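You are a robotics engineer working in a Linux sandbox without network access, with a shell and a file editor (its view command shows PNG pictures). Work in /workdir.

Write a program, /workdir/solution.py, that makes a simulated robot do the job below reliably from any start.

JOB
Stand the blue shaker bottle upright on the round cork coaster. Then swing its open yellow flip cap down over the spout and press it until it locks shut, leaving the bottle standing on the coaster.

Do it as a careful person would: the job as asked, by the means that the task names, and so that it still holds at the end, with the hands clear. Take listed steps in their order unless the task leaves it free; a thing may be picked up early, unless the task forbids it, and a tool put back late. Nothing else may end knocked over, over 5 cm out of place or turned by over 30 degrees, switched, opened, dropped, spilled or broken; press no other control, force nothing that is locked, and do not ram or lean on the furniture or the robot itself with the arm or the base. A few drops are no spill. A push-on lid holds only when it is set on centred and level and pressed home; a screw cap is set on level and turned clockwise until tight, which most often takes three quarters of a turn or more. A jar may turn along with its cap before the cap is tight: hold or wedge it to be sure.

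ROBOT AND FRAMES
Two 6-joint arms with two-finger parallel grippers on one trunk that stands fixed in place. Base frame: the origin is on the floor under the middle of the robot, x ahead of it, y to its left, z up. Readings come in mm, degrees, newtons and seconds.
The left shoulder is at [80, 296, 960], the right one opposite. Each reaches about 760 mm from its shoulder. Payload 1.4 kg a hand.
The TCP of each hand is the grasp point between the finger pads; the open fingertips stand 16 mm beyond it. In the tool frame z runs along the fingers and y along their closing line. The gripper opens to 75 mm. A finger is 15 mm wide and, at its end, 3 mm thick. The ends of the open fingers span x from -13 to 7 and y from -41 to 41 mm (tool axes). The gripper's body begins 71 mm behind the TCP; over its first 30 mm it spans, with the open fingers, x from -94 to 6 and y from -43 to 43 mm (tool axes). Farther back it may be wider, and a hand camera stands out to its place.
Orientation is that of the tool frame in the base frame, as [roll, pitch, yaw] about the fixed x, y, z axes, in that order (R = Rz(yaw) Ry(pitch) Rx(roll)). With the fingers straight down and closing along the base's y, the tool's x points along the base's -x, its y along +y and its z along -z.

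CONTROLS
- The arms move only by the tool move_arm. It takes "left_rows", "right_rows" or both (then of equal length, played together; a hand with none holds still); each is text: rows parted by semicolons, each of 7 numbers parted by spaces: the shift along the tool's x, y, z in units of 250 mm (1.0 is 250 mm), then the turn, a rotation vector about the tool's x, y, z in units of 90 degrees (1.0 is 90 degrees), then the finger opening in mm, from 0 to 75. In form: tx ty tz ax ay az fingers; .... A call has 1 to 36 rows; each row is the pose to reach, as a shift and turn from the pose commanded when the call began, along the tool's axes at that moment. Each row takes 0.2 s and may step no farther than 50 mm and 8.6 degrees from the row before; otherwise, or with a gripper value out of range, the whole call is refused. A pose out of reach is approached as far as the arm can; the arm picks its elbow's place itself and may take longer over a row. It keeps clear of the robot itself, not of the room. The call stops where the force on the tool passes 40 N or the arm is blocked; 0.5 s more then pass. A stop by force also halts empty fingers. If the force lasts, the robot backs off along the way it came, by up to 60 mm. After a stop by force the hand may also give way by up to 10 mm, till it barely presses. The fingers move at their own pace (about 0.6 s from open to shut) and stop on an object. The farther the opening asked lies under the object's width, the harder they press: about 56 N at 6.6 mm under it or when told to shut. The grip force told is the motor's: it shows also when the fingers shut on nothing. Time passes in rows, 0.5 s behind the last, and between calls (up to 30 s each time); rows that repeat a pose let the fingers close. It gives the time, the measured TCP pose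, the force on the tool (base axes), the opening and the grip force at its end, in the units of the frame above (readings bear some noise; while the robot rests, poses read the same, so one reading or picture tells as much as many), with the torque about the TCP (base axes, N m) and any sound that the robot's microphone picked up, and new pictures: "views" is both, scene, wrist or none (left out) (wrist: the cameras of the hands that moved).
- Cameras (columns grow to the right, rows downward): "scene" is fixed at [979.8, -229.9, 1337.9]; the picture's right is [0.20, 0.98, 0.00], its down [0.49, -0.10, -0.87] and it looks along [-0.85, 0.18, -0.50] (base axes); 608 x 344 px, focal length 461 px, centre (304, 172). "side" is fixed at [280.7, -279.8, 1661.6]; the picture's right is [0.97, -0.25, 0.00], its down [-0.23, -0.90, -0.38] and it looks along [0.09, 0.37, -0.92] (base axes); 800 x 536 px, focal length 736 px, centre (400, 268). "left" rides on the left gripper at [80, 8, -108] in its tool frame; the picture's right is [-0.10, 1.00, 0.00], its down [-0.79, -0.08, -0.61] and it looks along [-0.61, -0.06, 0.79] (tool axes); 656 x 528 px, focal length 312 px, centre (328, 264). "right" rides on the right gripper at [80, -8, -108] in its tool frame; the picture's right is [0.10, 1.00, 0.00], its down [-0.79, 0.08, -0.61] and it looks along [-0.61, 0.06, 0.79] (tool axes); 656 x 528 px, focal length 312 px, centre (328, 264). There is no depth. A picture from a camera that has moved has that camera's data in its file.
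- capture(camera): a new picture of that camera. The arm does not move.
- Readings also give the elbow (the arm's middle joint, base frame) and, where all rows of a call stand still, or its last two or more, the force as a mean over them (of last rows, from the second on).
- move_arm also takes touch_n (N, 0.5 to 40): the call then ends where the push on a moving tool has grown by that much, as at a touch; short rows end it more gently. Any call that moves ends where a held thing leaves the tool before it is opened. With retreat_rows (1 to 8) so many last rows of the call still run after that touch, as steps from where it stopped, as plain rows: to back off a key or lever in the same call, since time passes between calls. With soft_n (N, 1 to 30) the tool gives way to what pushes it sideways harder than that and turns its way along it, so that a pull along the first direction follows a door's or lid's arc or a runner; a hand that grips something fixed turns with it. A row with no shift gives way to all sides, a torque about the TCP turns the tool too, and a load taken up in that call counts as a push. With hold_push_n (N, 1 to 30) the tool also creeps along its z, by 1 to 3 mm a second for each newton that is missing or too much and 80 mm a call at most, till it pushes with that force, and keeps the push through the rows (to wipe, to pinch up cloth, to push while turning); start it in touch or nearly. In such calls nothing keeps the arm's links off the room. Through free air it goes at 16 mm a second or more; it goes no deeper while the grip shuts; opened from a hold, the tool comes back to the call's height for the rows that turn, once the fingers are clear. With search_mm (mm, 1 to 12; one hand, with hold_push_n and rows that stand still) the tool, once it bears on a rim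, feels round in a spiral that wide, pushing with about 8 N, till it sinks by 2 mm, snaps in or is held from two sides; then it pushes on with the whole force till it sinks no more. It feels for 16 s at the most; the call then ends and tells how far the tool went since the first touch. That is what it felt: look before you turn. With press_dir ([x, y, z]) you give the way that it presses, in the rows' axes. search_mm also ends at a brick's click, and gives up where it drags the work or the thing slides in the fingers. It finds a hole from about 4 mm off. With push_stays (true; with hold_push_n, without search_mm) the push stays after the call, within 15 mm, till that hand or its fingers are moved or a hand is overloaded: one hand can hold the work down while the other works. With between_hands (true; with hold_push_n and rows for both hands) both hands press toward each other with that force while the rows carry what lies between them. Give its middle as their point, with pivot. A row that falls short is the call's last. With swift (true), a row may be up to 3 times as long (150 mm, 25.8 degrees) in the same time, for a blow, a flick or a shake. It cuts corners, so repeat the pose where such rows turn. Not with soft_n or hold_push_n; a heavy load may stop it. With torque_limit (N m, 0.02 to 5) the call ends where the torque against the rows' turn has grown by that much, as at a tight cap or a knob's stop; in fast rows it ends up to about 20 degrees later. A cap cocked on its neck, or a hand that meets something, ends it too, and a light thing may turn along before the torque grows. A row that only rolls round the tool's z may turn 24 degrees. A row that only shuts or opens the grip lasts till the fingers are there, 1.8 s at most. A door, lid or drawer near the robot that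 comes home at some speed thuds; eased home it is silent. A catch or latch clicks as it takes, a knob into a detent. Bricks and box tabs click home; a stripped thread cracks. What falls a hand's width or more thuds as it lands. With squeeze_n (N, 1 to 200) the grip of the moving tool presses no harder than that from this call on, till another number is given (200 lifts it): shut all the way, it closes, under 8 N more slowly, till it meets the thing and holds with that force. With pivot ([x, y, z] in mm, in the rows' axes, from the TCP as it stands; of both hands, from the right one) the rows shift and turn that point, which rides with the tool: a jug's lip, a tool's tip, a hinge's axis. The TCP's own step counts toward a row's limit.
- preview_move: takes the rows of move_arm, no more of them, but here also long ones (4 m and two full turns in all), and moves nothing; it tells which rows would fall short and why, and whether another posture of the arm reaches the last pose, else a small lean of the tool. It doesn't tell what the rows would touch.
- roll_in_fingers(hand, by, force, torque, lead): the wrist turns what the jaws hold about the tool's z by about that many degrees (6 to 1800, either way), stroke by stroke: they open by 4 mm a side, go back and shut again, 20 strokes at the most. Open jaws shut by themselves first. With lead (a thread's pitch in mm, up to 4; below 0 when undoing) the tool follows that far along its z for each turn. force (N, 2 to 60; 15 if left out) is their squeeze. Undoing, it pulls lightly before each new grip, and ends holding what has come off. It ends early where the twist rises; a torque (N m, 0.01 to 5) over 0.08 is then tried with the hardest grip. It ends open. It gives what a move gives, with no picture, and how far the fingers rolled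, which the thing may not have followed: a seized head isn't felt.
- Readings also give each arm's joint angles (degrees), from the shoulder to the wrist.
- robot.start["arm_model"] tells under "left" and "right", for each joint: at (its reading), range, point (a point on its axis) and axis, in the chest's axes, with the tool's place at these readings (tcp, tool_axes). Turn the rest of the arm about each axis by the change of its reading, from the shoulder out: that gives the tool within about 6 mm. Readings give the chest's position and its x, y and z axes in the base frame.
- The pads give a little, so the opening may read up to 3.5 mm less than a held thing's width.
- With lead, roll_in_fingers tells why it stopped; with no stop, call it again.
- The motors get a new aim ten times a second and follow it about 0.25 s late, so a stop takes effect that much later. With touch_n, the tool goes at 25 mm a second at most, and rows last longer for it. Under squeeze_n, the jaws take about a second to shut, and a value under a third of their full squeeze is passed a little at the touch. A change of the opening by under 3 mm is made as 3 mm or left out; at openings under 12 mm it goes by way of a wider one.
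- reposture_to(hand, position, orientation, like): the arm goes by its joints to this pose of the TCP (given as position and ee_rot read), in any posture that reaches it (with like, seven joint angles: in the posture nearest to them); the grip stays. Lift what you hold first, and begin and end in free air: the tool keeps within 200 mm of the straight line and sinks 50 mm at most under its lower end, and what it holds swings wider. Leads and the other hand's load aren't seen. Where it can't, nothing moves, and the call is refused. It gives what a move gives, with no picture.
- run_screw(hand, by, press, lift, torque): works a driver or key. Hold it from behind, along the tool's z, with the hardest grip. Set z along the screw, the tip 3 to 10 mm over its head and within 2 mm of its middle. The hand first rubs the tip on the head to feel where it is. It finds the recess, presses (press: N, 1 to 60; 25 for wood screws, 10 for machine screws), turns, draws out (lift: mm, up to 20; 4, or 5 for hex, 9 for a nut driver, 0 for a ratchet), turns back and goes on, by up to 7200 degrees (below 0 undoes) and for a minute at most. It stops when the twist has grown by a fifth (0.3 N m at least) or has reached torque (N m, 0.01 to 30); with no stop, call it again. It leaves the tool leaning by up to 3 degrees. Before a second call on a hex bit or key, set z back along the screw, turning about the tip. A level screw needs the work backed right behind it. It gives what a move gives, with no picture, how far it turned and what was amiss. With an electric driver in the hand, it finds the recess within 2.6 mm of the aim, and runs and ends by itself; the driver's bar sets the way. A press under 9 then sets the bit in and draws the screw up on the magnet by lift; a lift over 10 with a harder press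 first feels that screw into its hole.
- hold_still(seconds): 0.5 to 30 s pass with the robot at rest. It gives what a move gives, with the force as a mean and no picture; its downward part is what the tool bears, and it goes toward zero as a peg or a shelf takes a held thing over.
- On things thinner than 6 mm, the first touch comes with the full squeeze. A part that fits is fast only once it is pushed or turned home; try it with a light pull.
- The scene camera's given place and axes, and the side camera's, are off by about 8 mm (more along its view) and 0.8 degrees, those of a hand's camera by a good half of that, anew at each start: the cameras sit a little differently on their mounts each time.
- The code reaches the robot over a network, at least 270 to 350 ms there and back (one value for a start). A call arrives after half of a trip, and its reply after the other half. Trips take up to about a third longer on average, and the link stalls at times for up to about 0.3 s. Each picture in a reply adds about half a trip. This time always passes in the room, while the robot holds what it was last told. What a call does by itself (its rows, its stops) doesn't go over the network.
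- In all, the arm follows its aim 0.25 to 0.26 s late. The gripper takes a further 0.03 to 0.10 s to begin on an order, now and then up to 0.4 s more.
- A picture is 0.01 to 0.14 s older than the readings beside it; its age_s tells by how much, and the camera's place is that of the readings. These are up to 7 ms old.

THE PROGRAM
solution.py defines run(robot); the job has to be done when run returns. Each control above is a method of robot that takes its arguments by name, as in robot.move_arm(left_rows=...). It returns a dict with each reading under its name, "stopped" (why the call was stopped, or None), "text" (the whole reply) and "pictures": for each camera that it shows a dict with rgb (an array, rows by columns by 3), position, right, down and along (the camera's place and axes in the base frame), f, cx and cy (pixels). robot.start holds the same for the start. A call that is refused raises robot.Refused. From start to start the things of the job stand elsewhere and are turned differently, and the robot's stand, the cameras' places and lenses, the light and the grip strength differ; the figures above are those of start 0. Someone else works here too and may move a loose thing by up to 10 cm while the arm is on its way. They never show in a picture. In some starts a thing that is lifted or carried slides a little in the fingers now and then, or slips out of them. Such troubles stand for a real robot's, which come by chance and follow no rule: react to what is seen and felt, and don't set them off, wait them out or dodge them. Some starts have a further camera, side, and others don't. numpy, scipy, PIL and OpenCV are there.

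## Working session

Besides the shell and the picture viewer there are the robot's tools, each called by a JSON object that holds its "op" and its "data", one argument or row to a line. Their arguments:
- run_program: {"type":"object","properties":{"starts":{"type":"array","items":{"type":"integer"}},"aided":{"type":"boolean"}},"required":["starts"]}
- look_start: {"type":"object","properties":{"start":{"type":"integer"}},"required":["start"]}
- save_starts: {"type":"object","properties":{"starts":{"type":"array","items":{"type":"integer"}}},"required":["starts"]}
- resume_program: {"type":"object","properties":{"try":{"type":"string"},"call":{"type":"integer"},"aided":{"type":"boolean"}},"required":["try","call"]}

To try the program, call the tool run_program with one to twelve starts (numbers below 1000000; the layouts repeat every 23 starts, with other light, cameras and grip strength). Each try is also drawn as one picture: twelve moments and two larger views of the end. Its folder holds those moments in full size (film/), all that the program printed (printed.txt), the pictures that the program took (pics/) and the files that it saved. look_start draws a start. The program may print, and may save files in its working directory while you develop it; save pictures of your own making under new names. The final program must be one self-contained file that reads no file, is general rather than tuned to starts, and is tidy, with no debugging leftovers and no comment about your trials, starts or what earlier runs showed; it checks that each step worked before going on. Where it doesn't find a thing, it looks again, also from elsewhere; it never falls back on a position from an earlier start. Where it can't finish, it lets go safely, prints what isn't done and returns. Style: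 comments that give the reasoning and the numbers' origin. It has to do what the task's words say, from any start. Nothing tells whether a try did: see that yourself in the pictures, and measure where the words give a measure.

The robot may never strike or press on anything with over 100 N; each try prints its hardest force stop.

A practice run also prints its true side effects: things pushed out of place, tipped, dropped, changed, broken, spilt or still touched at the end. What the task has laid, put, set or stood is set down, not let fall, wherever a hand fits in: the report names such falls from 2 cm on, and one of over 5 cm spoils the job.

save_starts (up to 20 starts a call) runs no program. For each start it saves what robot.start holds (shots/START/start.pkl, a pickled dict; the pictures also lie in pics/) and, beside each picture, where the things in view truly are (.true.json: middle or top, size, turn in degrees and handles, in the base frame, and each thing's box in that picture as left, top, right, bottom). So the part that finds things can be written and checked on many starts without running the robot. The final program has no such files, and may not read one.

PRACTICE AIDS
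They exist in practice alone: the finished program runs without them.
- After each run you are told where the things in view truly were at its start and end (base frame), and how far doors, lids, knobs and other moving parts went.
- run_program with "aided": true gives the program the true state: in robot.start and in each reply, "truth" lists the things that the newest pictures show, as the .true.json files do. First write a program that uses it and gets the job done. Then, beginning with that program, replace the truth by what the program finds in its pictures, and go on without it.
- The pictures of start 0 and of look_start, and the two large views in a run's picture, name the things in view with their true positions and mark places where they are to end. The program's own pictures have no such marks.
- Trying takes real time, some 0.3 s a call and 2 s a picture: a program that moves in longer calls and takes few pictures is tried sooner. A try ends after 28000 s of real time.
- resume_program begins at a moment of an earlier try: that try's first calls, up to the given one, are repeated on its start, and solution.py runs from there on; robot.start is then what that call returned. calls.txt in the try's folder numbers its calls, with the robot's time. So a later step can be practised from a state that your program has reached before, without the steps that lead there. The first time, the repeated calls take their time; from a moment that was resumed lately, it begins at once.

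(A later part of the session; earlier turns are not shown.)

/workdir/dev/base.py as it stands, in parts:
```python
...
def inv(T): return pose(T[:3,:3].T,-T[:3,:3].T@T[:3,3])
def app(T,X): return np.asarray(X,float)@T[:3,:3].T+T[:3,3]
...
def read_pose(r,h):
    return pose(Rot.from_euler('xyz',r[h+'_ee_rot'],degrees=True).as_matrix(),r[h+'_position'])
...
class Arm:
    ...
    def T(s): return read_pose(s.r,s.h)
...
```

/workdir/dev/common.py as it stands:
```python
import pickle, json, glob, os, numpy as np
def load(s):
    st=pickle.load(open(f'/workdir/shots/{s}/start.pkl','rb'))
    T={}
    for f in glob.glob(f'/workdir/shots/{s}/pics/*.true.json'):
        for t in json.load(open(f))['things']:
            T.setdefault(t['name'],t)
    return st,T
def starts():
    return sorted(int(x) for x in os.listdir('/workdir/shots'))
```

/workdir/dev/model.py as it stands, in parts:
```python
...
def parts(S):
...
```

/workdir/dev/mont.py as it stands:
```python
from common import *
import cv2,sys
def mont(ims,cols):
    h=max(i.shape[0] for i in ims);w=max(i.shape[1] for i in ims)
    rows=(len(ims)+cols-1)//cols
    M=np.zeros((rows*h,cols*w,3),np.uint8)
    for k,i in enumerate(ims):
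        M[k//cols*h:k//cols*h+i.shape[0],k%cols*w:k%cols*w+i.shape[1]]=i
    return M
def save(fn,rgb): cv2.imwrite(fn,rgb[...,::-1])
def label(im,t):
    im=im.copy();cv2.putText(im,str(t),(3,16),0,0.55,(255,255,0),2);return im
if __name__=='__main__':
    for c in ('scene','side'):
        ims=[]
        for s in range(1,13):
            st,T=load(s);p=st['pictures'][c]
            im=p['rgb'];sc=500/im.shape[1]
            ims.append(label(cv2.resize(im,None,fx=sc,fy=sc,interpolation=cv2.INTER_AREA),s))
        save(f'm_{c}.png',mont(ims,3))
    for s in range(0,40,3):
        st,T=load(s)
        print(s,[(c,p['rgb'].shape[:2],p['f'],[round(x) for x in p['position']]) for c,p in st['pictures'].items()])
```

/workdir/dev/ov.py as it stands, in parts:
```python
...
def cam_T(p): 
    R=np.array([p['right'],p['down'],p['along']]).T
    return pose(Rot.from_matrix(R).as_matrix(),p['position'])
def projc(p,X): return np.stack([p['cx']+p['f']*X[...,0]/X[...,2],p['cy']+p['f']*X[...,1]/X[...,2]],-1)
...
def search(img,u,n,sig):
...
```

View /workdir/dev/m.png

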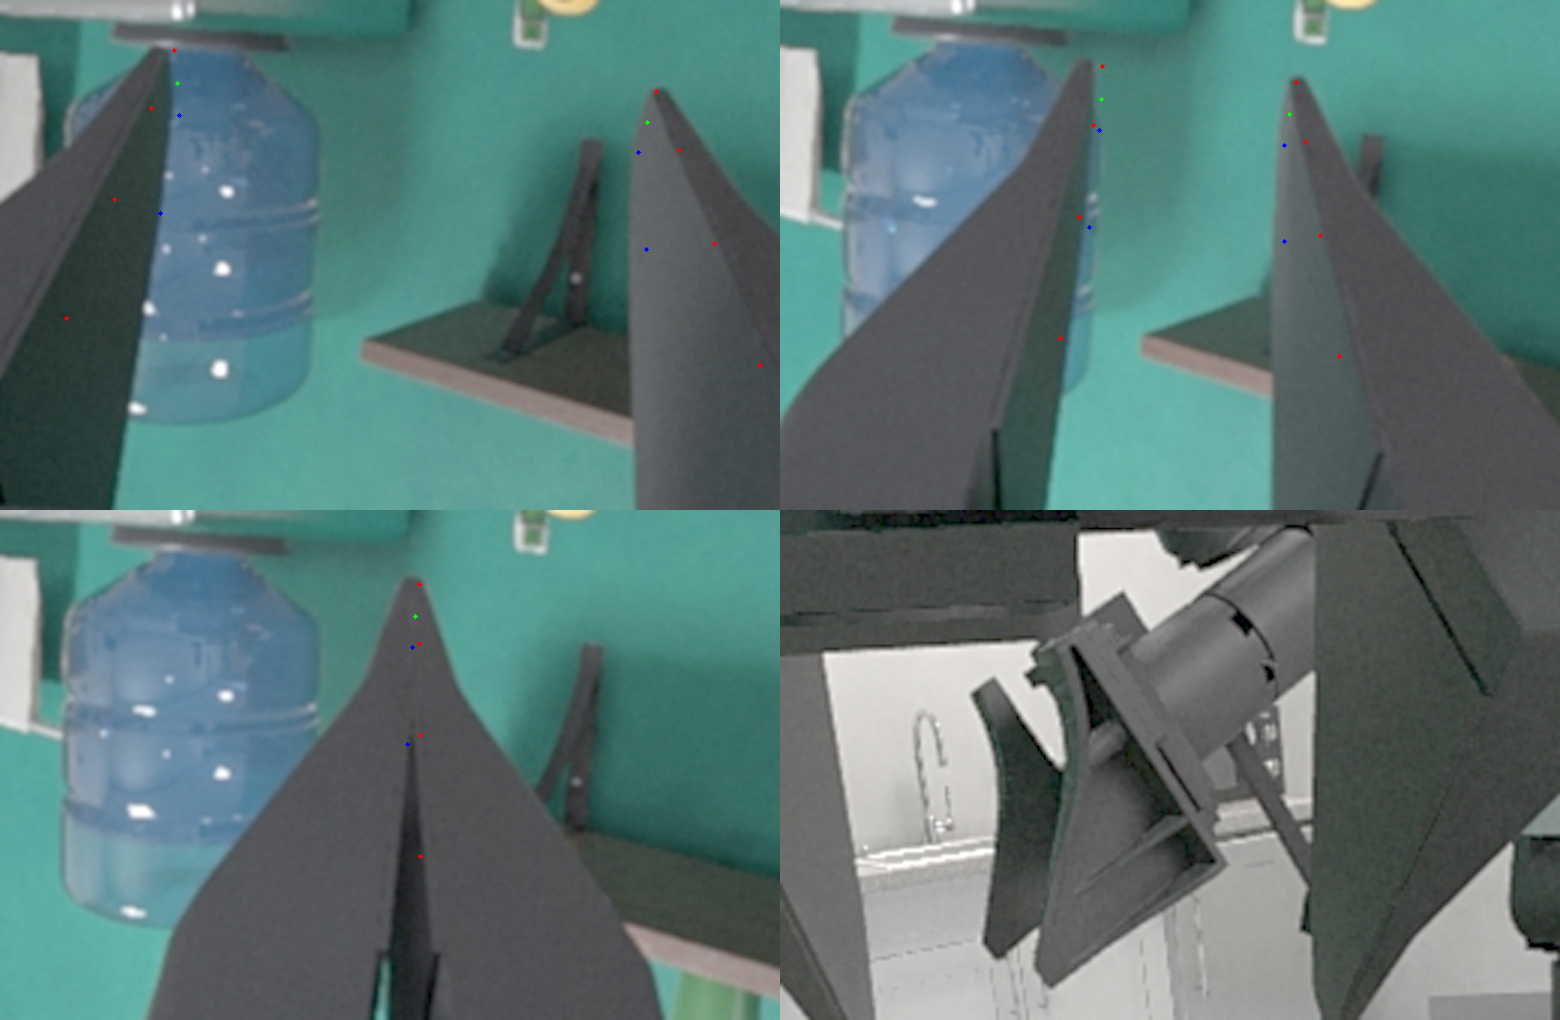

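```bash
cd /workdir/dev; cat > fing2.py <<'E'
from ov import *
np.set_printoptions(suppress=True,precision=1,linewidth=160)
L=pickle.load(open('../runs/006_start2/log.pkl','rb'))
F=dict(t0=1.8,z1=-7.,t1=6.,z2=-42.,t2=19.,xa=-3.,xb=-20.,xc=-50.,i1=0.,i2=1.,dx=0.,dy=0.,dz=0.)
def lines(F,w):
    g=type('F',(),F);o=[]
    for s in(-1,1):
        P=np.array([[-0+g.xc,g.i2,-35],[g.xb,g.i1,-5],[g.xa,0,16],[6,0,16],[6,g.t0,16],[6,g.t1,g.z1],[6,g.t2,g.z2]],float)
        P[:,1]=s*(P[:,1]+w/2)
        for k,(a,b) in enumerate(zip(P,P[1:])):
            if w<20 and k<3: continue
            n=(14,14,5,2,14,16)[k];t=(np.arange(n)+.5)/n
            o.append(np.c_[a+(b-a)*t[:,None],np.tile((b-a)/np.linalg.norm(b-a),(n,1))])
    o=np.vstack(o);return o[:,:3]+[g.dx,g.dy,g.dz],o[:,3:]
V=[]
for k in (5,7,9,11,13):
    r=L[k-1][3];p=L[k][3]['pictures']['right'];V.append((p,inv(cam_T(p))@read_pose(r,'right'),r['right_gripper_width'],cv2.GaussianBlur(p['rgb'].astype(np.float32),(0,0),.6)))
for sig in(4,4,3,3,2,2,1.5,1.5,1,1,1):
    H=np.eye(len(F))*.02;g=np.zeros(len(F));rs=[]
    for p,C,w,img in V:
        X,D=lines(F,w);u=projc(p,app(C,X));d=projc(p,app(C,X+.1*D))-u;n=np.c_[d[:,1],-d[:,0]]/np.linalg.norm(d,axis=1)[:,None]
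        t,wt=search(img,u,n,sig);wt=wt/(1+(t/sig/.6)**2);rs.append(np.median(abs(t)))
        J=np.array([((projc(p,app(C,lines({**F,k:F[k]+.1},w)[0]))-u)*n).sum(1)/.1 for k in F]).T
        H+=J.T@(J*wt[:,None]);g+=J.T@(wt*t)
    for k,x in zip(list(F),np.linalg.solve(H,g)): F[k]+=x
print(np.round(rs,2).tolist(),{k:round(float(v),2) for k,v in F.items()})
E
python3 fing2.py; python3 - <<'E'
import sys;sys.path.insert(0,'/workdir/dev')
from ov import *
np.set_printoptions(suppress=True,precision=2,linewidth=160)
for s in (0,1,2,3,4,5):
    st,_=load(s);M=inv(read_pose(st,'right'))@cam_T(st['pictures']['right']);print(M[:3,3],M[:3,2])
E
```

```text
[0.26, 0.23, 0.26, 0.23, 2.33] {'t0': 2.94, 'z1': -10.25, 't1': 7.49, 'z2': -41.51, 't2': 20.2, 'xa': -5.17, 'xb': -24.91, 'xc': -49.86, 'i1': 0.64, 'i2': 2.35, 'dx': -0.49, 'dy': -1.07, 'dz': 1.4}
[  78.91   -6.66 -107.2 ] [-0.61  0.06  0.79]
[  80.48   -8.7  -107.25] [-0.61  0.06  0.79]
[  80.72   -8.21 -106.96] [-0.61  0.06  0.79]
[  81.27   -7.15 -107.07] [-0.61  0.06  0.79]
[  79.     -7.15 -107.35] [-0.61  0.06  0.79]
[  78.52   -8.83 -106.83] [-0.61  0.06  0.79]
```

```bash
mkdir -p /workdir/dev/src; cd /workdir/dev/src; cat > 1_geometry.py <<'E'
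"""Stand the shaker bottle on the cork coaster, then shut and lock its flip cap.

The bottle is wider than the jaws everywhere but close to its foot, where the
hand and its camera do not fit over the table, so the right hand takes it by
the spout. The left hand only lends its camera, to watch the coaster.

The arms are soft and lie some degrees from where they are read. Every fine
move is therefore made relative to a 3-D model of the bottle that is fitted to
a fresh picture of the hand's camera. Units: mm, degrees, newtons.
"""
from collections import namedtuple

import cv2
import numpy as np
from scipy.spatial import ConvexHull
from scipy.spatial.transform import Rotation


class Failed(Exception):
    """The job cannot go on; the text says why."""


# ------------------------------------------------------------------ geometry

UP = np.array([0.0, 0.0, 1.0])


def turn(vector):
    """Rotation matrix of a rotation vector in degrees."""
    return Rotation.from_rotvec(vector, degrees=True).as_matrix()


def turn_of(matrix):
    return Rotation.from_matrix(matrix).as_rotvec(degrees=True)


def about_y(angle):
    c, s = np.cos(np.radians(angle)), np.sin(np.radians(angle))
    return np.array([[c, 0, s], [0, 1, 0], [-s, 0, c]])


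def about_z(angle):
    c, s = np.cos(np.radians(angle)), np.sin(np.radians(angle))
    return np.array([[c, -s, 0], [s, c, 0], [0, 0, 1]])


def pose(rotation=np.eye(3), place=(0, 0, 0)):
    matrix = np.eye(4)
    matrix[:3, :3], matrix[:3, 3] = rotation, place
    return matrix


def inverse(frame):
    return pose(frame[:3, :3].T, -frame[:3, :3].T @ frame[:3, 3])


def apply(frame, points):
    return np.asarray(points, float) @ frame[:3, :3].T + frame[:3, 3]


def shifted(frame, shift):
    return pose(frame[:3, :3], frame[:3, 3] + shift)


def between(first, last, share):
    rotation = turn(share * turn_of(last[:3, :3] @ first[:3, :3].T)) @ first[:3, :3]
    return pose(rotation, first[:3, 3] + share * (last[:3, 3] - first[:3, 3]))


def length(vector):
    return float(np.linalg.norm(vector))


def heading(vector):
    return float(np.degrees(np.arctan2(vector[1], vector[0])))


def wrap(angle):
    return (angle + 180) % 360 - 180


def lean(frame):
    """Angle between a frame's z and the vertical."""
    return float(np.degrees(np.arccos(np.clip(frame[2, 2], -1, 1))))


def upright(frame):
    return pose(about_z(heading(frame[:3, 0])), frame[:3, 3])


def hand_axes(azimuth, tilt):
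    """Tool axes with level jaws: the fingers point `tilt` off straight down, toward `azimuth`."""
    return about_z(azimuth) @ about_y(-tilt) @ np.diag([-1.0, 1.0, -1.0])


class Solid:
    """A convex piece, kept both as corners and as face planes."""

    def __init__(self, *corners, colour=None, hinged=False):
        self.corners = np.vstack(corners).astype(float)
        planes = ConvexHull(self.corners).equations
        self.planes = planes[np.unique(planes.round(3), axis=0, return_index=True)[1]]
        self.colour, self.hinged = colour, hinged

    def distance(self, points):
        """Lower bound of each point's distance; below zero inside."""
        return (points @ self.planes[:, :3].T + self.planes[:, 3]).max(axis=-1)

    def crossing(self, eye, points):
        """For sight lines from eye (0) to points (1): which meet the piece, and where first."""
        slope = (points - eye) @ self.planes[:, :3].T + 1e-9
        at = -(self.planes[:, :3] @ eye + self.planes[:, 3]) / slope
        enter = np.where(slope < 0, at, -np.inf).max(axis=1)
        return enter < np.where(slope > 0, at, np.inf).min(axis=1), enter


def ring(radius, z, count=32, x=0.0):
    angles = np.arange(count) * 2 * np.pi / count
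    radius *= 1 + (np.pi / count) ** 2 / 3  # so that the polygon's mean radius is the circle's
    return np.c_[x + radius * np.cos(angles), radius * np.sin(angles), np.full(count, z)]


def box(xs, ys, zs):
    return np.array([[x, y, z] for x in xs for y in ys for z in zs], float)


def rod(start, end, radius):
    ball = np.vstack([ring(0.9 * radius, 0.55 * radius, 6), ring(0.9 * radius, -0.55 * radius, 6),
                      box([0], [0], [-radius, radius])])
    return np.vstack([ball + start, ball + end])


# -------------------------------------------------------- the things' shapes
# Sizes are measured from close pictures of the things. Bottle frame: origin in
# the middle of the foot, z up, x from the hinge toward the spout. Cap frame:
# origin on the hinge, with the bottle's axes when the cap is shut.

FOOT_RADIUS, LID_RADIUS, LID_MIDDLE = 32.7, 48.5, np.array([0.0, 0.0, 170.0])
SPOUT_X, SPOUT_RADIUS, SPOUT_TOP = 21.5, 12.1, 198.0
DOME_AT_SPOUT = 188.7           # height of the lid beside the spout
HINGE = np.array([-25.1, 0.0, 196.0])
CAP_LENGTH, CAP_BACK = 69.0, 8.3  # its tip and its outer face, from the hinge
CAP_OPEN = 120.0                # where an open cap usually stands; it is measured anew
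BOTTLE_TOP = 266.0              # with the cap straight up
COASTER_RADIUS, COASTER_HEIGHT = 50.0, 6.0
TABLE_GUESS = 705.0             # only seeds the searches; heights used for moves are measured


def bottle_pieces():
    neck = box([15.6], [-9.6, 9.6], [3.1, CAP_BACK])
    barrel = ring(4.0, 0.0, 10)[:, [0, 2, 1]]
    # The carry loop lies back from the hinge, rising by 18 degrees.
    half = [(0, 17.0), (15.2, 18.3), (25.0, 13.7), (30.5, 4.9)]
    loop = [HINGE + [-0.951 * out, side, 0.309 * out]
            for out, side in half + [(out, -side) for out, side in half[::-1]]]
    return [
        Solid(ring(FOOT_RADIUS - 4, 0), ring(FOOT_RADIUS, 4), ring(42.5, 152), colour="blue"),
        Solid(ring(47.9, 151), ring(LID_RADIUS, 152), ring(LID_RADIUS, 171.6), ring(47.4, 173.5),
              colour="grey"),
        Solid(ring(46.4, 173), ring(35, 184.2), ring(22, DOME_AT_SPOUT), ring(8, 190.4), colour="grey"),
        Solid(ring(SPOUT_RADIUS, 180, 20, SPOUT_X), ring(SPOUT_RADIUS, SPOUT_TOP, 20, SPOUT_X),
              colour="grey"),
        *[Solid(HINGE + box([-5, 5], [side * 10.9, side * 14.3], [-11, 3]), colour="grey")
          for side in (-1, 1)],
        Solid(ring(17.1, 3.1, 20, 45.7), ring(16.1, CAP_BACK, 20, 45.7), neck,
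              ring(10.3, 3.1, 16, CAP_LENGTH - 10.1), ring(10.3, 4.8, 16, CAP_LENGTH - 10.1),
              colour="yellow", hinged=True),
        Solid(ring(14.2, -3.3, 20, 45.7), ring(14.2, 4, 20, 45.7), colour="yellow", hinged=True),
        Solid(box([-2, 17.6], [-9.6, 9.6], [3.1, CAP_BACK]), colour="yellow", hinged=True),
        Solid(barrel + [0, 9.6, 0], barrel - [0, 9.6, 0], colour="yellow", hinged=True),
        *[Solid(rod(a, b, 2.5), colour="yellow") for a, b in zip(loop, loop[1:])],
    ]


BOTTLE = bottle_pieces()
BODY, SKIRT, DOME, SPOUT = BOTTLE[:4]
COASTER = Solid(ring(COASTER_RADIUS, 0, 48), ring(COASTER_RADIUS, COASTER_HEIGHT, 48), colour="cork")


def cap_frame(angle):
    return pose(about_y(-angle), HINGE)


# The hand, in the tool frame. A finger's outline as its camera sees it runs down the
# far edge of the pad, over the tip and up the outer flank; y counts from the pad.
FINGER_OUTLINE = np.array([[-49.9, 2.4, -35], [-24.9, 0.6, -5], [-5.2, 0, 16], [6, 0, 16],
                           [6, 2.9, 16], [6, 7.5, -10.2], [6, 20.2, -41.5]])
FINGER_TIP = np.array([6.0, 0.0, 16.0])  # the corner that is lowest when the hand is tilted
PALM = Solid(box([-94, 6], [-55, 55], [-101, -71]))
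CAMERA_BODY = Solid(box([55, 105], [-35, 35], [-135, -88]))


def finger_pieces(opening):
    tip = np.vstack([FINGER_OUTLINE[1:6], [[-5.2, 2.9, 16], [-28, 4, -10], [6, 0, -10]]])
    root = np.vstack([tip[tip[:, 2] < 0], [FINGER_OUTLINE[6], [-94, 0, -71], [-94, 8, -71],
                                           [6, 0, -71], [6, 21, -71]]])
    return [Solid((piece + [0, opening / 2, 0]) * [1, side, 1])
            for side in (-1, 1) for piece in (tip, root)]


def camera_mount(hand):
    """The hand camera's nominal pose in the tool frame (columns: right, down, along)."""
    side = 1 if hand == "right" else -1
    axes = np.array([[0.097 * side, 0.995, 0], [-0.787, 0.077 * side, -0.612],
                     [-0.609, 0.059 * side, 0.791]]).T
    return pose(Rotation.from_matrix(axes).as_matrix(), [80, -8 * side, -108])
E
cat > 2_vision.py <<'E'


# -------------------------------------------------------------------- vision

# A thing found in a picture: its pose in the base frame as that camera has it, the cap's
# angle, the share of its outline that lies on edges and the share of its colours that agree.
Sighting = namedtuple("Sighting", "frame cap edges colours")


def ramp(value, low, high):
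    return np.clip((value - low) / (high - low), 0, 1)


def sample(image, pixels):
    pixels = pixels.astype(np.float32)
    return cv2.remap(image, pixels[..., 0], pixels[..., 1], cv2.INTER_LINEAR,
                     borderMode=cv2.BORDER_REPLICATE)


class View:
    """A picture with its camera's pose and, for each colour, how well each pixel matches it."""

    def __init__(self, picture):
        axes = np.array([picture["right"], picture["down"], picture["along"]], float).T
        self.frame = pose(Rotation.from_matrix(axes).as_matrix(), picture["position"])
        self.focal, self.centre = picture["f"], np.array([picture["cx"], picture["cy"]], float)
        rgb = picture["rgb"].astype(np.float32)
        self.size = np.array(rgb.shape[1::-1])
        # The root evens out the contrast of edges between bright and dim parts.
        self.image = 16 * np.sqrt(cv2.GaussianBlur(rgb, (0, 0), 0.7) + 4)
        self.hidden = np.zeros(rgb.shape[:2], np.uint8)

        # Colours go by contrasts between channels, which brightness does not change.
        r, g, b = cv2.GaussianBlur(rgb, (0, 0), 0.9).transpose(2, 0, 1) + 4
        red_green, green_blue, red_blue = (r - g) / (r + g), (g - b) / (g + b), (r - b) / (r + b)
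        yellow = ramp(green_blue, 0.24, 0.36) * ramp(red_green, 0.0, 0.04) * ramp(-red_green, -0.3, -0.24)
        blue = ramp(-green_blue, 0.08, 0.18) * ramp(-red_blue, 0.1, 0.22)
        grey = (ramp(-red_blue, -0.09, -0.03) * ramp(red_green, -0.16, -0.09) * (1 - blue))
        self.match = {"yellow": yellow, "blue": blue, "grey": grey}
        # Cork has nearly the wood's hue but is lighter and warmer: that shows in red less blue.
        self.warmth = np.log(np.maximum(r - b, 0) + 8) * (1 - 0.3 * yellow)
        self.cork_hue = ramp(red_green, 0.02, 0.06) * ramp(-red_green, -0.27, -0.21) * (1 - yellow)

    @property
    def eye(self):
        return self.frame[:3, 3]

    def depth(self, points):
        return (np.asarray(points, float) - self.eye) @ self.frame[:3, 2]

    def project(self, points):
        local = apply(inverse(self.frame), points)
        return self.centre + self.focal * local[..., :2] / np.maximum(local[..., 2:], 1)

    def ray(self, pixel):
        """Sight line through a pixel, scaled to unit depth."""
        return self.frame[:3, :3] @ np.r_[(pixel - self.centre) / self.focal, 1]

    def free(self, pixels):
        """Which pixels are in the picture and not behind the camera's own hand."""
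        inside = ((pixels > 3) & (pixels < self.size - 4)).all(axis=-1)
        column, row = np.moveaxis(np.clip(pixels, 0, self.size - 1).astype(int), -1, 0)
        return inside & (self.hidden[row, column] == 0)

    def mask_hand(self, tool, opening):
        for piece in finger_pieces(opening) + [PALM]:
            hull = cv2.convexHull(self.project(apply(tool, piece.corners)).astype(np.int32))
            cv2.fillConvexPoly(self.hidden, hull, 1)
        self.hidden = cv2.dilate(self.hidden, np.ones((7, 7), np.uint8))

    def edges_near(self, pixels, normals, spread, colours=None):
        """Along each normal, the offset of the likeliest edge and a weight from 0 to 1.

        An edge counts more if it is strong, near (spread, in pixels) and has the
        expected colour on its inner side only.
        """
        steps = np.arange(-np.ceil(2.5 * spread) - 2, np.ceil(2.5 * spread) + 2.1, 0.5)
        line = pixels[:, None] + steps[None, :, None] * normals[:, None]
        along = normals[:, None, ::-1] * [1, -1]
        profile = sum(sample(self.image, line + k * along) for k in (-1, 0, 1)) / 3
        strength = np.linalg.norm(profile[:, 5:-3] - profile[:, 3:-5], axis=2)
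        steps = steps[4:-4]
        weight = strength / (strength + 8) * np.exp(-0.5 * (steps / spread) ** 2)
        weight[:, 1:-1] *= (strength[:, 1:-1] >= strength[:, 2:]) & (strength[:, 1:-1] > strength[:, :-2])
        weight[:, [0, -1]] = 0
        for colour in set(colours) if colours is not None else ():
            rows = colours == colour
            if colour == "cork":
                warmth = sample(self.warmth, line[rows])
                weight[rows] *= ramp(warmth[:, :-8] - warmth[:, 8:], 0.1, 0.4)
                continue
            match = sample(self.match[colour], line[rows])
            inner, step = match[:, :-8], ramp(match[:, :-8] - match[:, 8:], 0, 0.6)
            # The grey lid often stands before other grey things.
            weight[rows] *= (0.1 + 0.55 * inner + 0.35 * step) if colour == "grey" else 0.2 + 0.8 * step
        rows, best = np.arange(len(pixels)), weight.argmax(axis=1).clip(1, len(steps) - 2)
        before, peak, after = (strength[rows, best + k] for k in (-1, 0, 1))
        offset = steps[best] + 0.25 * np.clip((before - after) / (before - 2 * peak + after - 1e-6), -1, 1)
        return offset, weight[rows, best]


def placed(pieces, frame, cap):
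    hinged = frame @ cap_frame(cap)
    return [(piece, hinged if piece.hinged else frame) for piece in pieces]


def outline(view, solids, in_front=()):
    """The visible outline of placed solids: points, their pixels, outward normals and pieces."""
    drawn = [view.project(apply(frame, piece.corners)) for piece, frame in solids]
    spacing = np.clip(np.ptp(np.vstack(drawn), axis=0).max() / 70, 1.5, 3.5)
    points, normals, owners = [], [], []
    for index, ((piece, frame), pixels) in enumerate(zip(solids, drawn)):
        first = cv2.convexHull(pixels.astype(np.float32), returnPoints=False)[:, 0]
        second = np.roll(first, -1)
        side = pixels[second] - pixels[first]
        sizes = np.linalg.norm(side, axis=1) + 1e-9
        ends = np.cumsum(sizes)
        run = np.arange(0, ends[-1], max(spacing, ends[-1] / 400))
        k = np.searchsorted(ends, run)
        share = ((ends[k] - run) / sizes[k])[:, None]
        points.append(apply(frame, piece.corners[first[k]] * share + piece.corners[second[k]] * (1 - share)))
        normals.append(side[k, ::-1] * [1, -1] / sizes[k, None])
        owners.append(np.full(len(k), index))
    points, normals, owners = np.vstack(points), np.vstack(normals), np.concatenate(owners)
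    pixels = view.project(points)
    colours = np.array([piece.colour for piece, _ in solids])[owners]
    # Seams between pieces of one colour do not show, except for the spout's shading.
    shaded = np.array([piece is SPOUT for piece, _ in solids])[owners]
    seen = view.free(pixels)
    for index, (piece, frame) in enumerate(list(solids) + list(in_front)):
        extent = view.project(apply(frame, piece.corners))
        rows = np.flatnonzero(seen & (owners != index) & (pixels >= extent.min(axis=0)).all(axis=1)
                              & (pixels <= extent.max(axis=0)).all(axis=1))
        back = inverse(frame)
        meets, enter = piece.crossing(apply(back, view.eye), apply(back, points[rows]))
        seen[rows] = ~(meets & ((enter < 1.003) | ((colours[rows] == piece.colour) & ~shaded[rows])))
    return points[seen], pixels[seen], normals[seen], owners[seen]


def robust_step(slopes, offset, weight, spread, pull, sigmas):
    """One Gauss-Newton step toward the edges, held by a prior; far edges count little."""
    # Neighbouring outline points share their errors, so each is trusted to some pixels only.
    weight = weight / (1 + (offset / spread) ** 2) / max(spread, 1.0) ** 2
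    prior = 1 / np.square(sigmas)
    return np.linalg.solve(slopes.T @ (slopes * weight[:, None]) + np.diag(prior),
                           slopes.T @ (weight * offset) + prior * pull)


def normal_slopes(view, points, pixels, normals, motions):
    """Pixels that each outline point moves along its normal under each small motion."""
    return np.stack([((view.project(points + 0.01 * motion) - pixels) * normals).sum(axis=1) * 100
                     for motion in motions], axis=1)


def paint(view, frame, cap, corner, scale, shape):
    """Masks of the bottle's colours in a window of the picture, drawn from back to front."""
    solids = placed(BOTTLE, frame, cap)
    corners = [apply(at, piece.corners) for piece, at in solids]
    order = [0, 1, 2] + sorted(range(3, len(solids)), key=lambda k: -view.depth(corners[k].mean(axis=0)))
    names = ["blue", "grey", "yellow"]
    labels = np.zeros(shape, np.uint8)
    for k in order:
        pixels = ((view.project(corners[k]) - corner) * scale * 16).clip(-1e6, 1e6).astype(np.int32)
        cv2.fillConvexPoly(labels, cv2.convexHull(pixels), names.index(solids[k][0].colour) + 1, shift=4)
    return {name: labels == k + 1 for k, name in enumerate(names)}


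def colour_agreement(view, frame, cap):
    """The lesser of the shares of the model's yellow and blue that the picture bears out."""
    masks = paint(view, frame, cap, np.zeros(2), 1, view.hidden.shape)
    shares = []
    for colour in ("yellow", "blue"):
        mask = masks[colour] & (view.hidden == 0)
        if mask.sum() > 30:
            shares.append(view.match[colour][mask].mean() * (1.0 if colour == "yellow" else 1.6))
    return float(min(shares + [1])) if shares else 0.0


def fit_bottle(view, frame, cap, spread=4.0, tilt_sigma=4.0, cap_sigma=6.0, expected=None):
    """Fit the bottle's pose and the cap's angle to the edges near a first guess.

    tilt_sigma says how far its axis may differ from the expected one (default: the guess).
    """
    axis, first_cap = (frame if expected is None else expected)[:3, 2], cap
    sigmas = np.array([tilt_sigma, tilt_sigma, 15, 30, 30, 30, cap_sigma])
    edges = 0.0
    for spread in np.r_[np.geomspace(spread, 1.0, 9), 1.0, 1.0]:
        solids = placed(BOTTLE, frame, cap)
        points, pixels, normals, owners = outline(view, solids)
        if len(points) < 40:
            return Sighting(frame, cap, 0.0, 0.0)
        colours = np.array([piece.colour for piece in BOTTLE])[owners]
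        hinged = np.array([piece.hinged for piece in BOTTLE])[owners]
        offset, weight = view.edges_near(pixels, normals, spread, colours)
        edges = float(np.mean((np.abs(offset) < 1.0) & (weight > 0.12)))
        middle = apply(frame, LID_MIDDLE)
        motions = [np.cross(np.radians(e), points - middle) for e in np.eye(3)] + list(np.eye(3))
        motions.append(np.cross(np.radians(-frame[:3, 1]), points - apply(frame, HINGE)) * hinged[:, None])
        pull = np.r_[np.degrees(np.cross(frame[:3, 2], axis))[:2], 0, 0, 0, 0, first_cap - cap]
        step = robust_step(normal_slopes(view, points, pixels, normals, motions),
                           offset, weight, spread, pull, sigmas)
        rotation = turn(step[:3])
        frame = pose(rotation, middle - rotation @ middle + step[3:6]) @ frame
        cap += step[6]
    return Sighting(frame, cap, edges, colour_agreement(view, frame, cap))


def colour_search(view, frame, cap, reach, yaws, zooms):
    """Slide coloured outlines of the bottle over the picture, up to `reach` mm from a guess.

    Returns (score, pose) for each yaw offset, best first.
    """
    middle = apply(frame, LID_MIDDLE)
    depth = view.depth(middle)
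    if depth < 60:
        return []
    per_mm = view.focal / depth
    scale = min(1.0, 0.4 / per_mm)  # the lid is then about 40 px wide
    half, slide = int(185 * per_mm * scale), int(reach * per_mm * scale) + 1
    corner = view.project(middle) - half / scale
    warp = np.c_[np.eye(2) * scale, slide - corner * scale]
    side = 2 * (half + slide)
    # A pixel counts for or against a colour. The small cap carries the yaw, so it counts
    # most; grey counts least, being common. Hidden pixels count for nothing.
    evidence = {}
    for colour, gain, level in (("yellow", 4.0, 0.35), ("blue", 1.0, 0.3), ("grey", 0.7, 0.5)):
        votes = gain * (view.match[colour] - level) * (view.hidden == 0)
        votes = cv2.GaussianBlur(votes.astype(np.float32), (0, 0), 0.4 / scale)
        evidence[colour] = cv2.warpAffine(votes, warp, (side, side))
    results = []
    for yaw in yaws:
        options = []
        for zoom in zooms:
            centre = view.eye + (middle - view.eye) / zoom
            rotation = frame[:3, :3] @ about_z(yaw)
            masks = paint(view, pose(rotation, centre - rotation @ LID_MIDDLE), cap, corner, scale,
                          (2 * half, 2 * half))
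            score = sum(cv2.matchTemplate(evidence[colour], mask.astype(np.float32), cv2.TM_CCORR)
                        for colour, mask in masks.items())
            _, best, _, at = cv2.minMaxLoc(score)
            pixel = view.project(middle) + (np.array(at) - slide) / scale
            centre = view.eye + view.ray(pixel) * depth / zoom
            options.append((best, pose(rotation, centre - rotation @ LID_MIDDLE)))
        results.append(max(options, key=lambda option: option[0]))
    return sorted(results, key=lambda result: -result[0])


def merit(sighting):
    return sighting.edges + 0.5 * sighting.colours


def trusted(sighting):
    return sighting is not None and sighting.edges > 0.55 and sighting.colours > 0.55


def find_bottle(view, guess, cap, reach=40.0, any_yaw=False, **priors):
    """The bottle near a guess of its pose, or None."""
    yaws = np.arange(0, 360, 20) if any_yaw else (-15, 0, 15)
    depth = max(view.depth(apply(guess, LID_MIDDLE)), 60)
    zooms = np.exp(np.linspace(-1, 1, 7 if reach > 0.25 * depth else 3) * min(reach / depth, 0.45))
    spread = np.clip(4 * view.focal / depth, 2.0, 6.0)
    fits = []
    for _, frame in colour_search(view, guess, cap, reach, yaws, zooms)[:4 if any_yaw else 2]:
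        # Once more from the new place, where the perspective is right.
        closer = colour_search(view, frame, cap, 12, [0], (0.96, 1, 1.04))
        fits += [fit_bottle(view, frame, cap, spread, expected=guess, **priors) for _, frame in closer]
    if not any_yaw:
        fits.append(fit_bottle(view, guess, cap, spread, **priors))
    best = max(fits, key=merit, default=None)
    if best is not None:
        best = max(best, fit_bottle(view, best.frame, best.cap, spread, expected=guess, **priors), key=merit)
    return best if trusted(best) else None


def in_work_area(place):
    """Roughly what the arms can reach, in front of the robot."""
    return 150 < place[0] < 900 and abs(place[1]) < 550


def spot_bottle(view, table, cap):
    """The bottle anywhere on the table, starting from the yellow patches in the picture."""
    patches = ((view.match["yellow"] > 0.5) & (view.hidden == 0)).astype(np.uint8)
    _, _, stats, centres = cv2.connectedComponentsWithStats(cv2.dilate(patches, np.ones((3, 3), np.uint8)))
    found = []
    for k in 1 + np.argsort(-stats[1:, cv2.CC_STAT_AREA])[:5]:
        ray = view.ray(centres[k])
        depth = (table + apply(cap_frame(cap), [30, 0, 0])[2] - view.eye[2]) / ray[2]
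        if ray[2] > -0.3 * length(ray):
            # A flat sight line tells no distance, but the patch's size (about 38 mm square) does.
            depth = 38 * view.focal / np.sqrt(stats[k, cv2.CC_STAT_AREA])
        place = view.eye + ray * depth
        size = np.sqrt(stats[k, cv2.CC_STAT_AREA]) * depth / view.focal
        if depth > 0 and in_work_area(place) and 15 < size < 80:
            sighting = find_bottle(view, pose(place=[*place[:2], table]), cap, 90, True, tilt_sigma=2)
            if sighting and abs(sighting.frame[2, 3] - table) < 70:
                found.append(sighting)
    return max(found, key=merit, default=None)


def fit_coaster(view, frame, spread=3.0, depth_sigma=30.0, in_front=()):
    """Fit the coaster's place to the edges near a guess; its tilt stays as given.

    depth_sigma says how far it may leave the plane of the guess.
    """
    first, edges = frame, 0.0
    for spread in np.r_[np.geomspace(spread, 1.0, 6), 1.0]:
        points, pixels, normals, _ = outline(view, [(COASTER, frame)], in_front)
        if len(points) < 20:
            return Sighting(frame, 0.0, 0.0, 0.0)
        offset, weight = view.edges_near(pixels, normals, spread, np.full(len(points), "cork"))
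        on_edge = (np.abs(offset) < 1.3) & (weight > 0.12)
        # Counted by directions, so that a short arc or a straight edge cannot pass for a disc.
        sectors = (np.arctan2(*apply(inverse(frame), points[on_edge])[:, :2].T) * 12 / np.pi) // 1
        edges = len(set(sectors)) / 24 * np.sqrt(on_edge.mean())
        pull = [0, 0, apply(inverse(frame), first[:3, 3])[2]]
        step = robust_step(normal_slopes(view, points, pixels, normals, frame[:3, :3].T),
                           offset, weight, spread, pull, [30, 30, depth_sigma])
        frame = frame @ pose(place=step)
    inner = view.project(apply(frame, apply(inverse(frame), points[on_edge]) * [0.85, 0.85, 1]))
    return Sighting(frame, 0.0, edges, float(sample(view.cork_hue, inner[None]).mean()) if len(inner) else 0.0)


def find_coaster(view, guess, reach, depth_sigma=30.0, in_front=(), least=0.5):
    """The coaster within `reach` mm of a guess, in the guess's plane, or None.

    The picture is first redrawn as seen from above, where the coaster is a warm disc.
    """
    cell, margin = 2.5, COASTER_RADIUS + 20
    axis = np.arange(-reach - margin, reach + margin, cell)
    grid = apply(guess, np.dstack([*np.meshgrid(axis, axis), np.full((len(axis),) * 2, COASTER_HEIGHT)]))
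    pixels = view.project(grid)
    usable = (view.free(pixels) & (view.depth(grid) > 50)).astype(np.float32)
    warmth = cv2.GaussianBlur(sample(view.warmth, pixels), (0, 0), 1)
    hue = sample(view.cork_hue, pixels) * usable
    score = np.zeros_like(warmth)
    for direction in ring(1 / cell, 0, 24)[:, :2]:
        def moved(image, radius):
            return cv2.warpAffine(image, np.c_[np.eye(2), -direction * radius], image.shape)
        inner, outer = COASTER_RADIUS - 9, COASTER_RADIUS + 11
        score += (ramp(moved(warmth, inner) - moved(warmth, outer), 0.15, 0.5)
                  * moved(hue, inner) * moved(usable, outer)) / 24
    score = cv2.GaussianBlur(score, (0, 0), 1.5)
    fits = []
    for _ in range(3):
        _, best, _, (column, row) = cv2.minMaxLoc(score)
        if best < 0.25:
            break
        cv2.circle(score, (column, row), int(30 / cell), 0, -1)
        frame = guess @ pose(place=[axis[column], axis[row], 0])
        spread = np.clip(6 * view.focal / view.depth(frame[:3, 3]), 2, 6)
        fit = fit_coaster(view, frame, spread, depth_sigma, in_front)
        if fit.edges > least and fit.colours > 0.6 and in_work_area(fit.frame[:3, 3]):
            fits.append(fit)
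    return max(fits, key=merit, default=None)


def fit_fingers(view, tool, opening):
    """How far the fingers lie from where the camera's mount has them, in tool axes.

    Returns that shift and the share of their outline found on edges.
    """
    points, tangents = [], []
    for side in (-1, 1):
        corners = (FINGER_OUTLINE + [0, opening / 2, 0]) * [1, side, 1]
        for a, b, count in zip(corners, corners[1:], (14, 14, 5, 3, 14, 16)):
            points.append(a + (b - a) * ((np.arange(count) + 0.5) / count)[:, None])
            tangents.append(np.tile((b - a) / length(b - a), (count, 1)))
    points, tangents = apply(tool, np.vstack(points)), np.vstack(tangents) @ tool[:3, :3].T
    fits = []
    # The mount is off by some 5 mm, so the fit is begun from several sides.
    for shift in np.vstack([np.zeros(3), 4 * np.eye(3), -4 * np.eye(3)]):
        for spread in (8, 6, 5, 4, 3, 2, 1.5, 1, 1):
            moved = points + tool[:3, :3] @ shift
            pixels = view.project(moved)
            normals = (view.project(moved + tangents) - pixels)[:, ::-1] * [1, -1]
            normals /= np.linalg.norm(normals, axis=1, keepdims=True)
            offset, weight = view.edges_near(pixels, normals, spread)
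            shift = shift + robust_step(normal_slopes(view, moved, pixels, normals, tool[:3, :3].T),
                                        offset, weight, spread, -shift, [8, 8, 8])
        fits.append((shift, float(np.mean((np.abs(offset) < 1) & (weight > 0.15)))))
    return max(fits, key=lambda fit: fit[1])
E
cd ..; cat > lib.py <<'E'
import glob,time
from mont import *
for f in sorted(glob.glob('/workdir/dev/src/[0-9]*.py')): exec(compile(open(f).read(),f,'exec'))
np.set_printoptions(suppress=True,precision=1,linewidth=170)
def overlay(pic,view,s=None,co=None,size=300,span=330):
    c3=apply(s.frame,[0,0,135]) if s else co.frame[:3,3]
    k=size/(span*view.focal/view.depth(c3));c=view.project(c3)
    A=np.array([[k,0,size/2-k*c[0]],[0,k,size/2-k*c[1]]])
    o=cv2.warpAffine(pic['rgb'],A,(size,size),flags=cv2.INTER_CUBIC);o=(255*(o/255.)**.7).astype(np.uint8)
    for sol,col in ((placed(BOTTLE,s.frame,s.cap) if s else None,(255,0,0)),([(COASTER,co.frame)] if co else None,(0,255,0))):
        if sol:
            for u in outline(view,sol)[1]@A[:,:2].T+A[:,2]:
                x,y=int(round(u[0])),int(round(u[1]))
                if 0<=x<size and 0<=y<size: o[y,x]=col
    return o
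E
cat > t1.py <<'E'
from lib import *
import sys
bad=[];E=[];t0=time.time()
for s in starts():
    st,T=load(s);b=T['shaker bottle'];B=pose(about_z(b['yaw']-90),b['centre'][:2]+[705]);C=np.array(T['coaster']['centre'])-[0,0,3]
    o=f'{s:2d}'
    for c in('scene','side'):
        p=st['pictures'][c];v=View(p);f=spot_bottle(v,705,120);k=find_coaster(v,pose(place=[500,0,705]),450,10)
        if f:
            e=apply(f.frame,LID_MIDDLE)-apply(B,LID_MIDDLE);y=wrap(heading(f.frame[:3,0])-b['yaw']+90)
            o+=f' | {c} B {e[0]:3.0f} {e[1]:3.0f} {e[2]:3.0f} y{y:4.0f} e{f.edges:.2f} c{f.colours:.2f}'
        else: o+=f' | {c} B none'+' '*25
        if k: o+=f' C {length((k.frame[:3,3]-C)[:2]):3.0f} e{k.edges:.2f} c{k.colours:.2f}'
        else: o+=' C none'+' '*11
        if not f or abs(y)>12: bad.append(label(overlay(p,v,f or Sighting(B,120,0,0),size=250),f'{s} {c} B'))
        if not k or length((k.frame[:3,3]-C)[:2])>45: bad.append(label(overlay(p,v,None,k or Sighting(pose(place=C),0,0,0),size=250),f'{s} {c} C'))
    print(o)
print(time.time()-t0)
if bad: save('m.png',mont(bad[:30],6))
E
OMP_NUM_THREADS=1 python3 t1.py
```

```text
 0 | scene B  -1  -0  -4 y   1 e0.75 c0.78 C   5 e0.68 c0.96 | side B none                          C   1 e1.00 c1.00
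 1 | scene B none                          C  17 e1.00 c1.00 | side B none                          C   9 e1.00 c1.00
 2 | scene B none                          C   7 e0.73 c0.99 | side B none                          C   2 e1.00 c1.00
 3 | scene B  -6 -17   8 y   4 e0.74 c0.57 C  19 e1.00 c1.00 | side B none                          C   6 e1.00 c1.00
 4 | scene B -14  13  -6 y   4 e0.73 c0.74 C  35 e0.88 c1.00 | side B none                          C   1 e1.04 c1.00
 5 | scene B none                          C  12 e0.59 c0.82 | side B none                          C   9 e1.00 c1.00
 6 | scene B none                          C  29 e1.00 c1.00 | side B none                          C   7 e1.00 c1.00
 7 | scene B none                          C  12 e1.00 c1.00 | side B none                          C   9 e1.00 c1.00
 8 | scene B   3   8   7 y  -5 e0.74 c0.62 C  23 e1.00 c1.00 | side B none                          C  10 e1.00 c1.00
 9 | scene B none                          C  28 e1.00 c1.00 | side B   3   9   2 y  -2 e0.88 c0.82 C  14 e1.00 c1.00
10 | scene B none                          C  28 e1.00 c1.00 | side B none                          C   4 e1.00 c1.00
11 | scene B none                          C  16 e1.00 c1.00 | side B none                          C  10 e1.00 c1.00
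12 | scene B none                          C   9 e0.58 c0.99 | side B none                          C  12 e1.00 c1.00
13 | scene B  -5  -2  -5 y   3 e0.80 c0.86 C  23 e1.00 c1.00 | side B   9   4   4 y  -2 e0.87 c0.88 C  10 e1.00 c1.00
14 | scene B none                          C  25 e1.00 c1.00 | side B none                          C  13 e1.00 c1.00
15 | scene B none                          C  32 e0.98 c0.95 | side B   4  -2  10 y   1 e0.93 c0.92 C   0 e1.00 c0.99
16 | scene B none                          C   6 e1.00 c1.00 | side B none                          C  15 e1.00 c1.00
17 | scene B -19  12  -2 y  -2 e0.70 c0.58 C  20 e1.00 c1.00 | side B none                          C  10 e1.00 c1.00
18 | scene B none                          C  21 e0.57 c0.99 | side B none                          C   8 e1.00 c0.98
19 | scene B none                          C   4 e1.00 c0.99 | side B none                          C   1 e1.00 c1.00
20 | scene B none                          C   7 e0.99 c1.00 | side B none                          C   8 e1.00 c1.00
21 | scene B  -0   7   7 y  -1 e0.78 c0.67 C  31 e1.00 c1.00 | side B none                          C  11 e1.00 c1.00
22 | scene B none                          C  23 e1.00 c1.00 | side B none                          C   2 e1.00 c1.00
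23 | scene B  -0   8  -3 y   5 e0.74 c0.84 C  11 e0.77 c0.93 | side B none                          C  10 e1.00 c1.00
24 | scene B  17  -8 -10 y   4 e0.79 c0.61 C  18 e1.00 c1.00 | side B none                          C   5 e1.00 c1.00
25 | scene B -10  14   6 y   2 e0.71 c0.78 C  41 e1.00 c1.00 | side B none                          C   4 e1.00 c1.00
26 | scene B   3  -0   5 y   6 e0.78 c0.68 C   2 e1.00 c1.00 | side B none                          C  17 e1.00 c1.00
27 | scene B  -3   9  -3 y   3 e0.74 c0.80 C  26 e0.79 c0.98 | side B -18   5  -1 y  -1 e0.90 c0.89 C  22 e1.00 c1.00
28 | scene B  -2  -4  -1 y   0 e0.79 c0.91 C none            | side B none                          C  11 e0.99 c1.00
29 | scene B  14   5  -0 y  -5 e0.82 c0.67 C  29 e0.99 c1.00 | side B none                          C  14 e0.91 c1.00
30 | scene B -11   5  -1 y   2 e0.71 c0.94 C  37 e1.00 c1.00 | side B none                          C   8 e1.00 c1.00
31 | scene B -10  -2  -6 y   1 e0.83 c0.83 C  24 e1.00 c1.00 | side B none                          C  14 e1.00 c0.99
32 | scene B none                          C  20 e0.99 c1.00 | side B none                          C  10 e1.00 c1.00
33 | scene B   5 -10  -1 y  -2 e0.68 c0.58 C  10 e1.00 c1.00 | side B none                          C   3 e1.00 c1.00
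34 | scene B none                          C  12 e1.00 c1.00 | side B none                          C   5 e1.00 c1.00
35 | scene B none                          C   6 e1.00 c1.00 | side B none                          C   6 e1.00 c1.00
36 | scene B   4 -12   9 y   2 e0.76 c0.82 C  14 e1.00 c1.00 | side B none                          C  17 e1.00 c1.00
37 | scene B none                          C  23 e1.00 c1.00 | side B none                          C   4 e1.00 c1.00
38 | scene B   3 -10  -4 y  -1 e0.83 c0.74 C  20 e0.88 c1.00 | side B none                          C   5 e1.00 c1.00
39 | scene B none                          C none            | side B none                          C   9 e1.00 c1.00
120.22924184799194
```

```bash
cd /workdir/dev; cat > t2.py <<'E'
from lib import *
np.set_printoptions(precision=2)
R={k:[] for k in('yellow','blue','grey','around')};ims=[];Q=[]
for s in starts():
    st,T=load(s);b=T['shaker bottle'];B=pose(about_z(b['yaw']-90),b['centre'][:2]+[705])
    for c in('scene','side'):
        p=st['pictures'][c];v=View(p)
        fs=[fit_bottle(v,fr,120,3,tilt_sigma=2,expected=B) for _,fr in colour_search(v,B,120,35,[0],[1])]
        f=fs[0];Q.append((f.edges,f.colours))
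        if f.edges<.6: continue
        m=paint(v,f.frame,f.cap,np.zeros(2),1,v.hidden.shape)
        r,g,bl=cv2.GaussianBlur(p['rgb'].astype(np.float32),(0,0),.9).transpose(2,0,1)+4
        F=np.dstack([(r-g)/(r+g),(g-bl)/(g+bl),(r-bl)/(r+bl),g/100])
        al=(m['yellow']|m['blue']|m['grey']).astype(np.uint8)
        m['around']=(cv2.dilate(al,np.ones((15,15)))-cv2.dilate(al,np.ones((5,5))))>0
        for k in R:
            mm=cv2.erode(m[k].astype(np.uint8),np.ones((3,3)))>0
            if mm.sum()>20: R[k].append(np.median(F[mm],0))
        if s<9: ims.append(label(overlay(p,v,f,size=240),f'{s} {f.edges:.2f} {f.colours:.2f}'))
for k,v in R.items(): print(k,len(v),'rg gb rb g');print(np.percentile(v,[0,10,50,90,100],axis=0))
print(np.percentile(Q,[0,10,25,50,90,100],axis=0))
save('m.png',mont(ims[:18],6))
E
OMP_NUM_THREADS=1 python3 t2.py
```

```text
yellow 79 rg gb rb g
[[0.05 0.27 0.32 0.5 ]
 [0.09 0.39 0.48 0.71]
 [0.12 0.56 0.63 1.04]
 [0.14 0.63 0.71 1.52]
 [0.18 0.67 0.75 1.67]]
blue 73 rg gb rb g
[[-0.1  -0.23 -0.31  0.2 ]
 [-0.04 -0.19 -0.22  0.24]
 [ 0.04 -0.05 -0.03  0.34]
 [ 0.09  0.05  0.13  0.57]
 [ 0.11  0.08  0.19  0.72]]
grey 79 rg gb rb g
[[-0.09 -0.06 -0.14  0.63]
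 [-0.06 -0.05 -0.11  0.82]
 [-0.04 -0.03 -0.07  1.06]
 [-0.02 -0.01 -0.03  1.45]
 [ 0.01  0.01  0.01  1.65]]
around 79 rg gb rb g
[[0.   0.01 0.01 0.39]
 [0.03 0.04 0.09 0.47]
 [0.08 0.11 0.18 0.61]
 [0.1  0.14 0.24 0.76]
 [0.13 0.17 0.28 1.33]]
[[0.59 0.  ]
 [0.68 0.  ]
 [0.71 0.  ]
 [0.76 0.01]
 [0.83 0.81]
 [0.92 0.93]]
```

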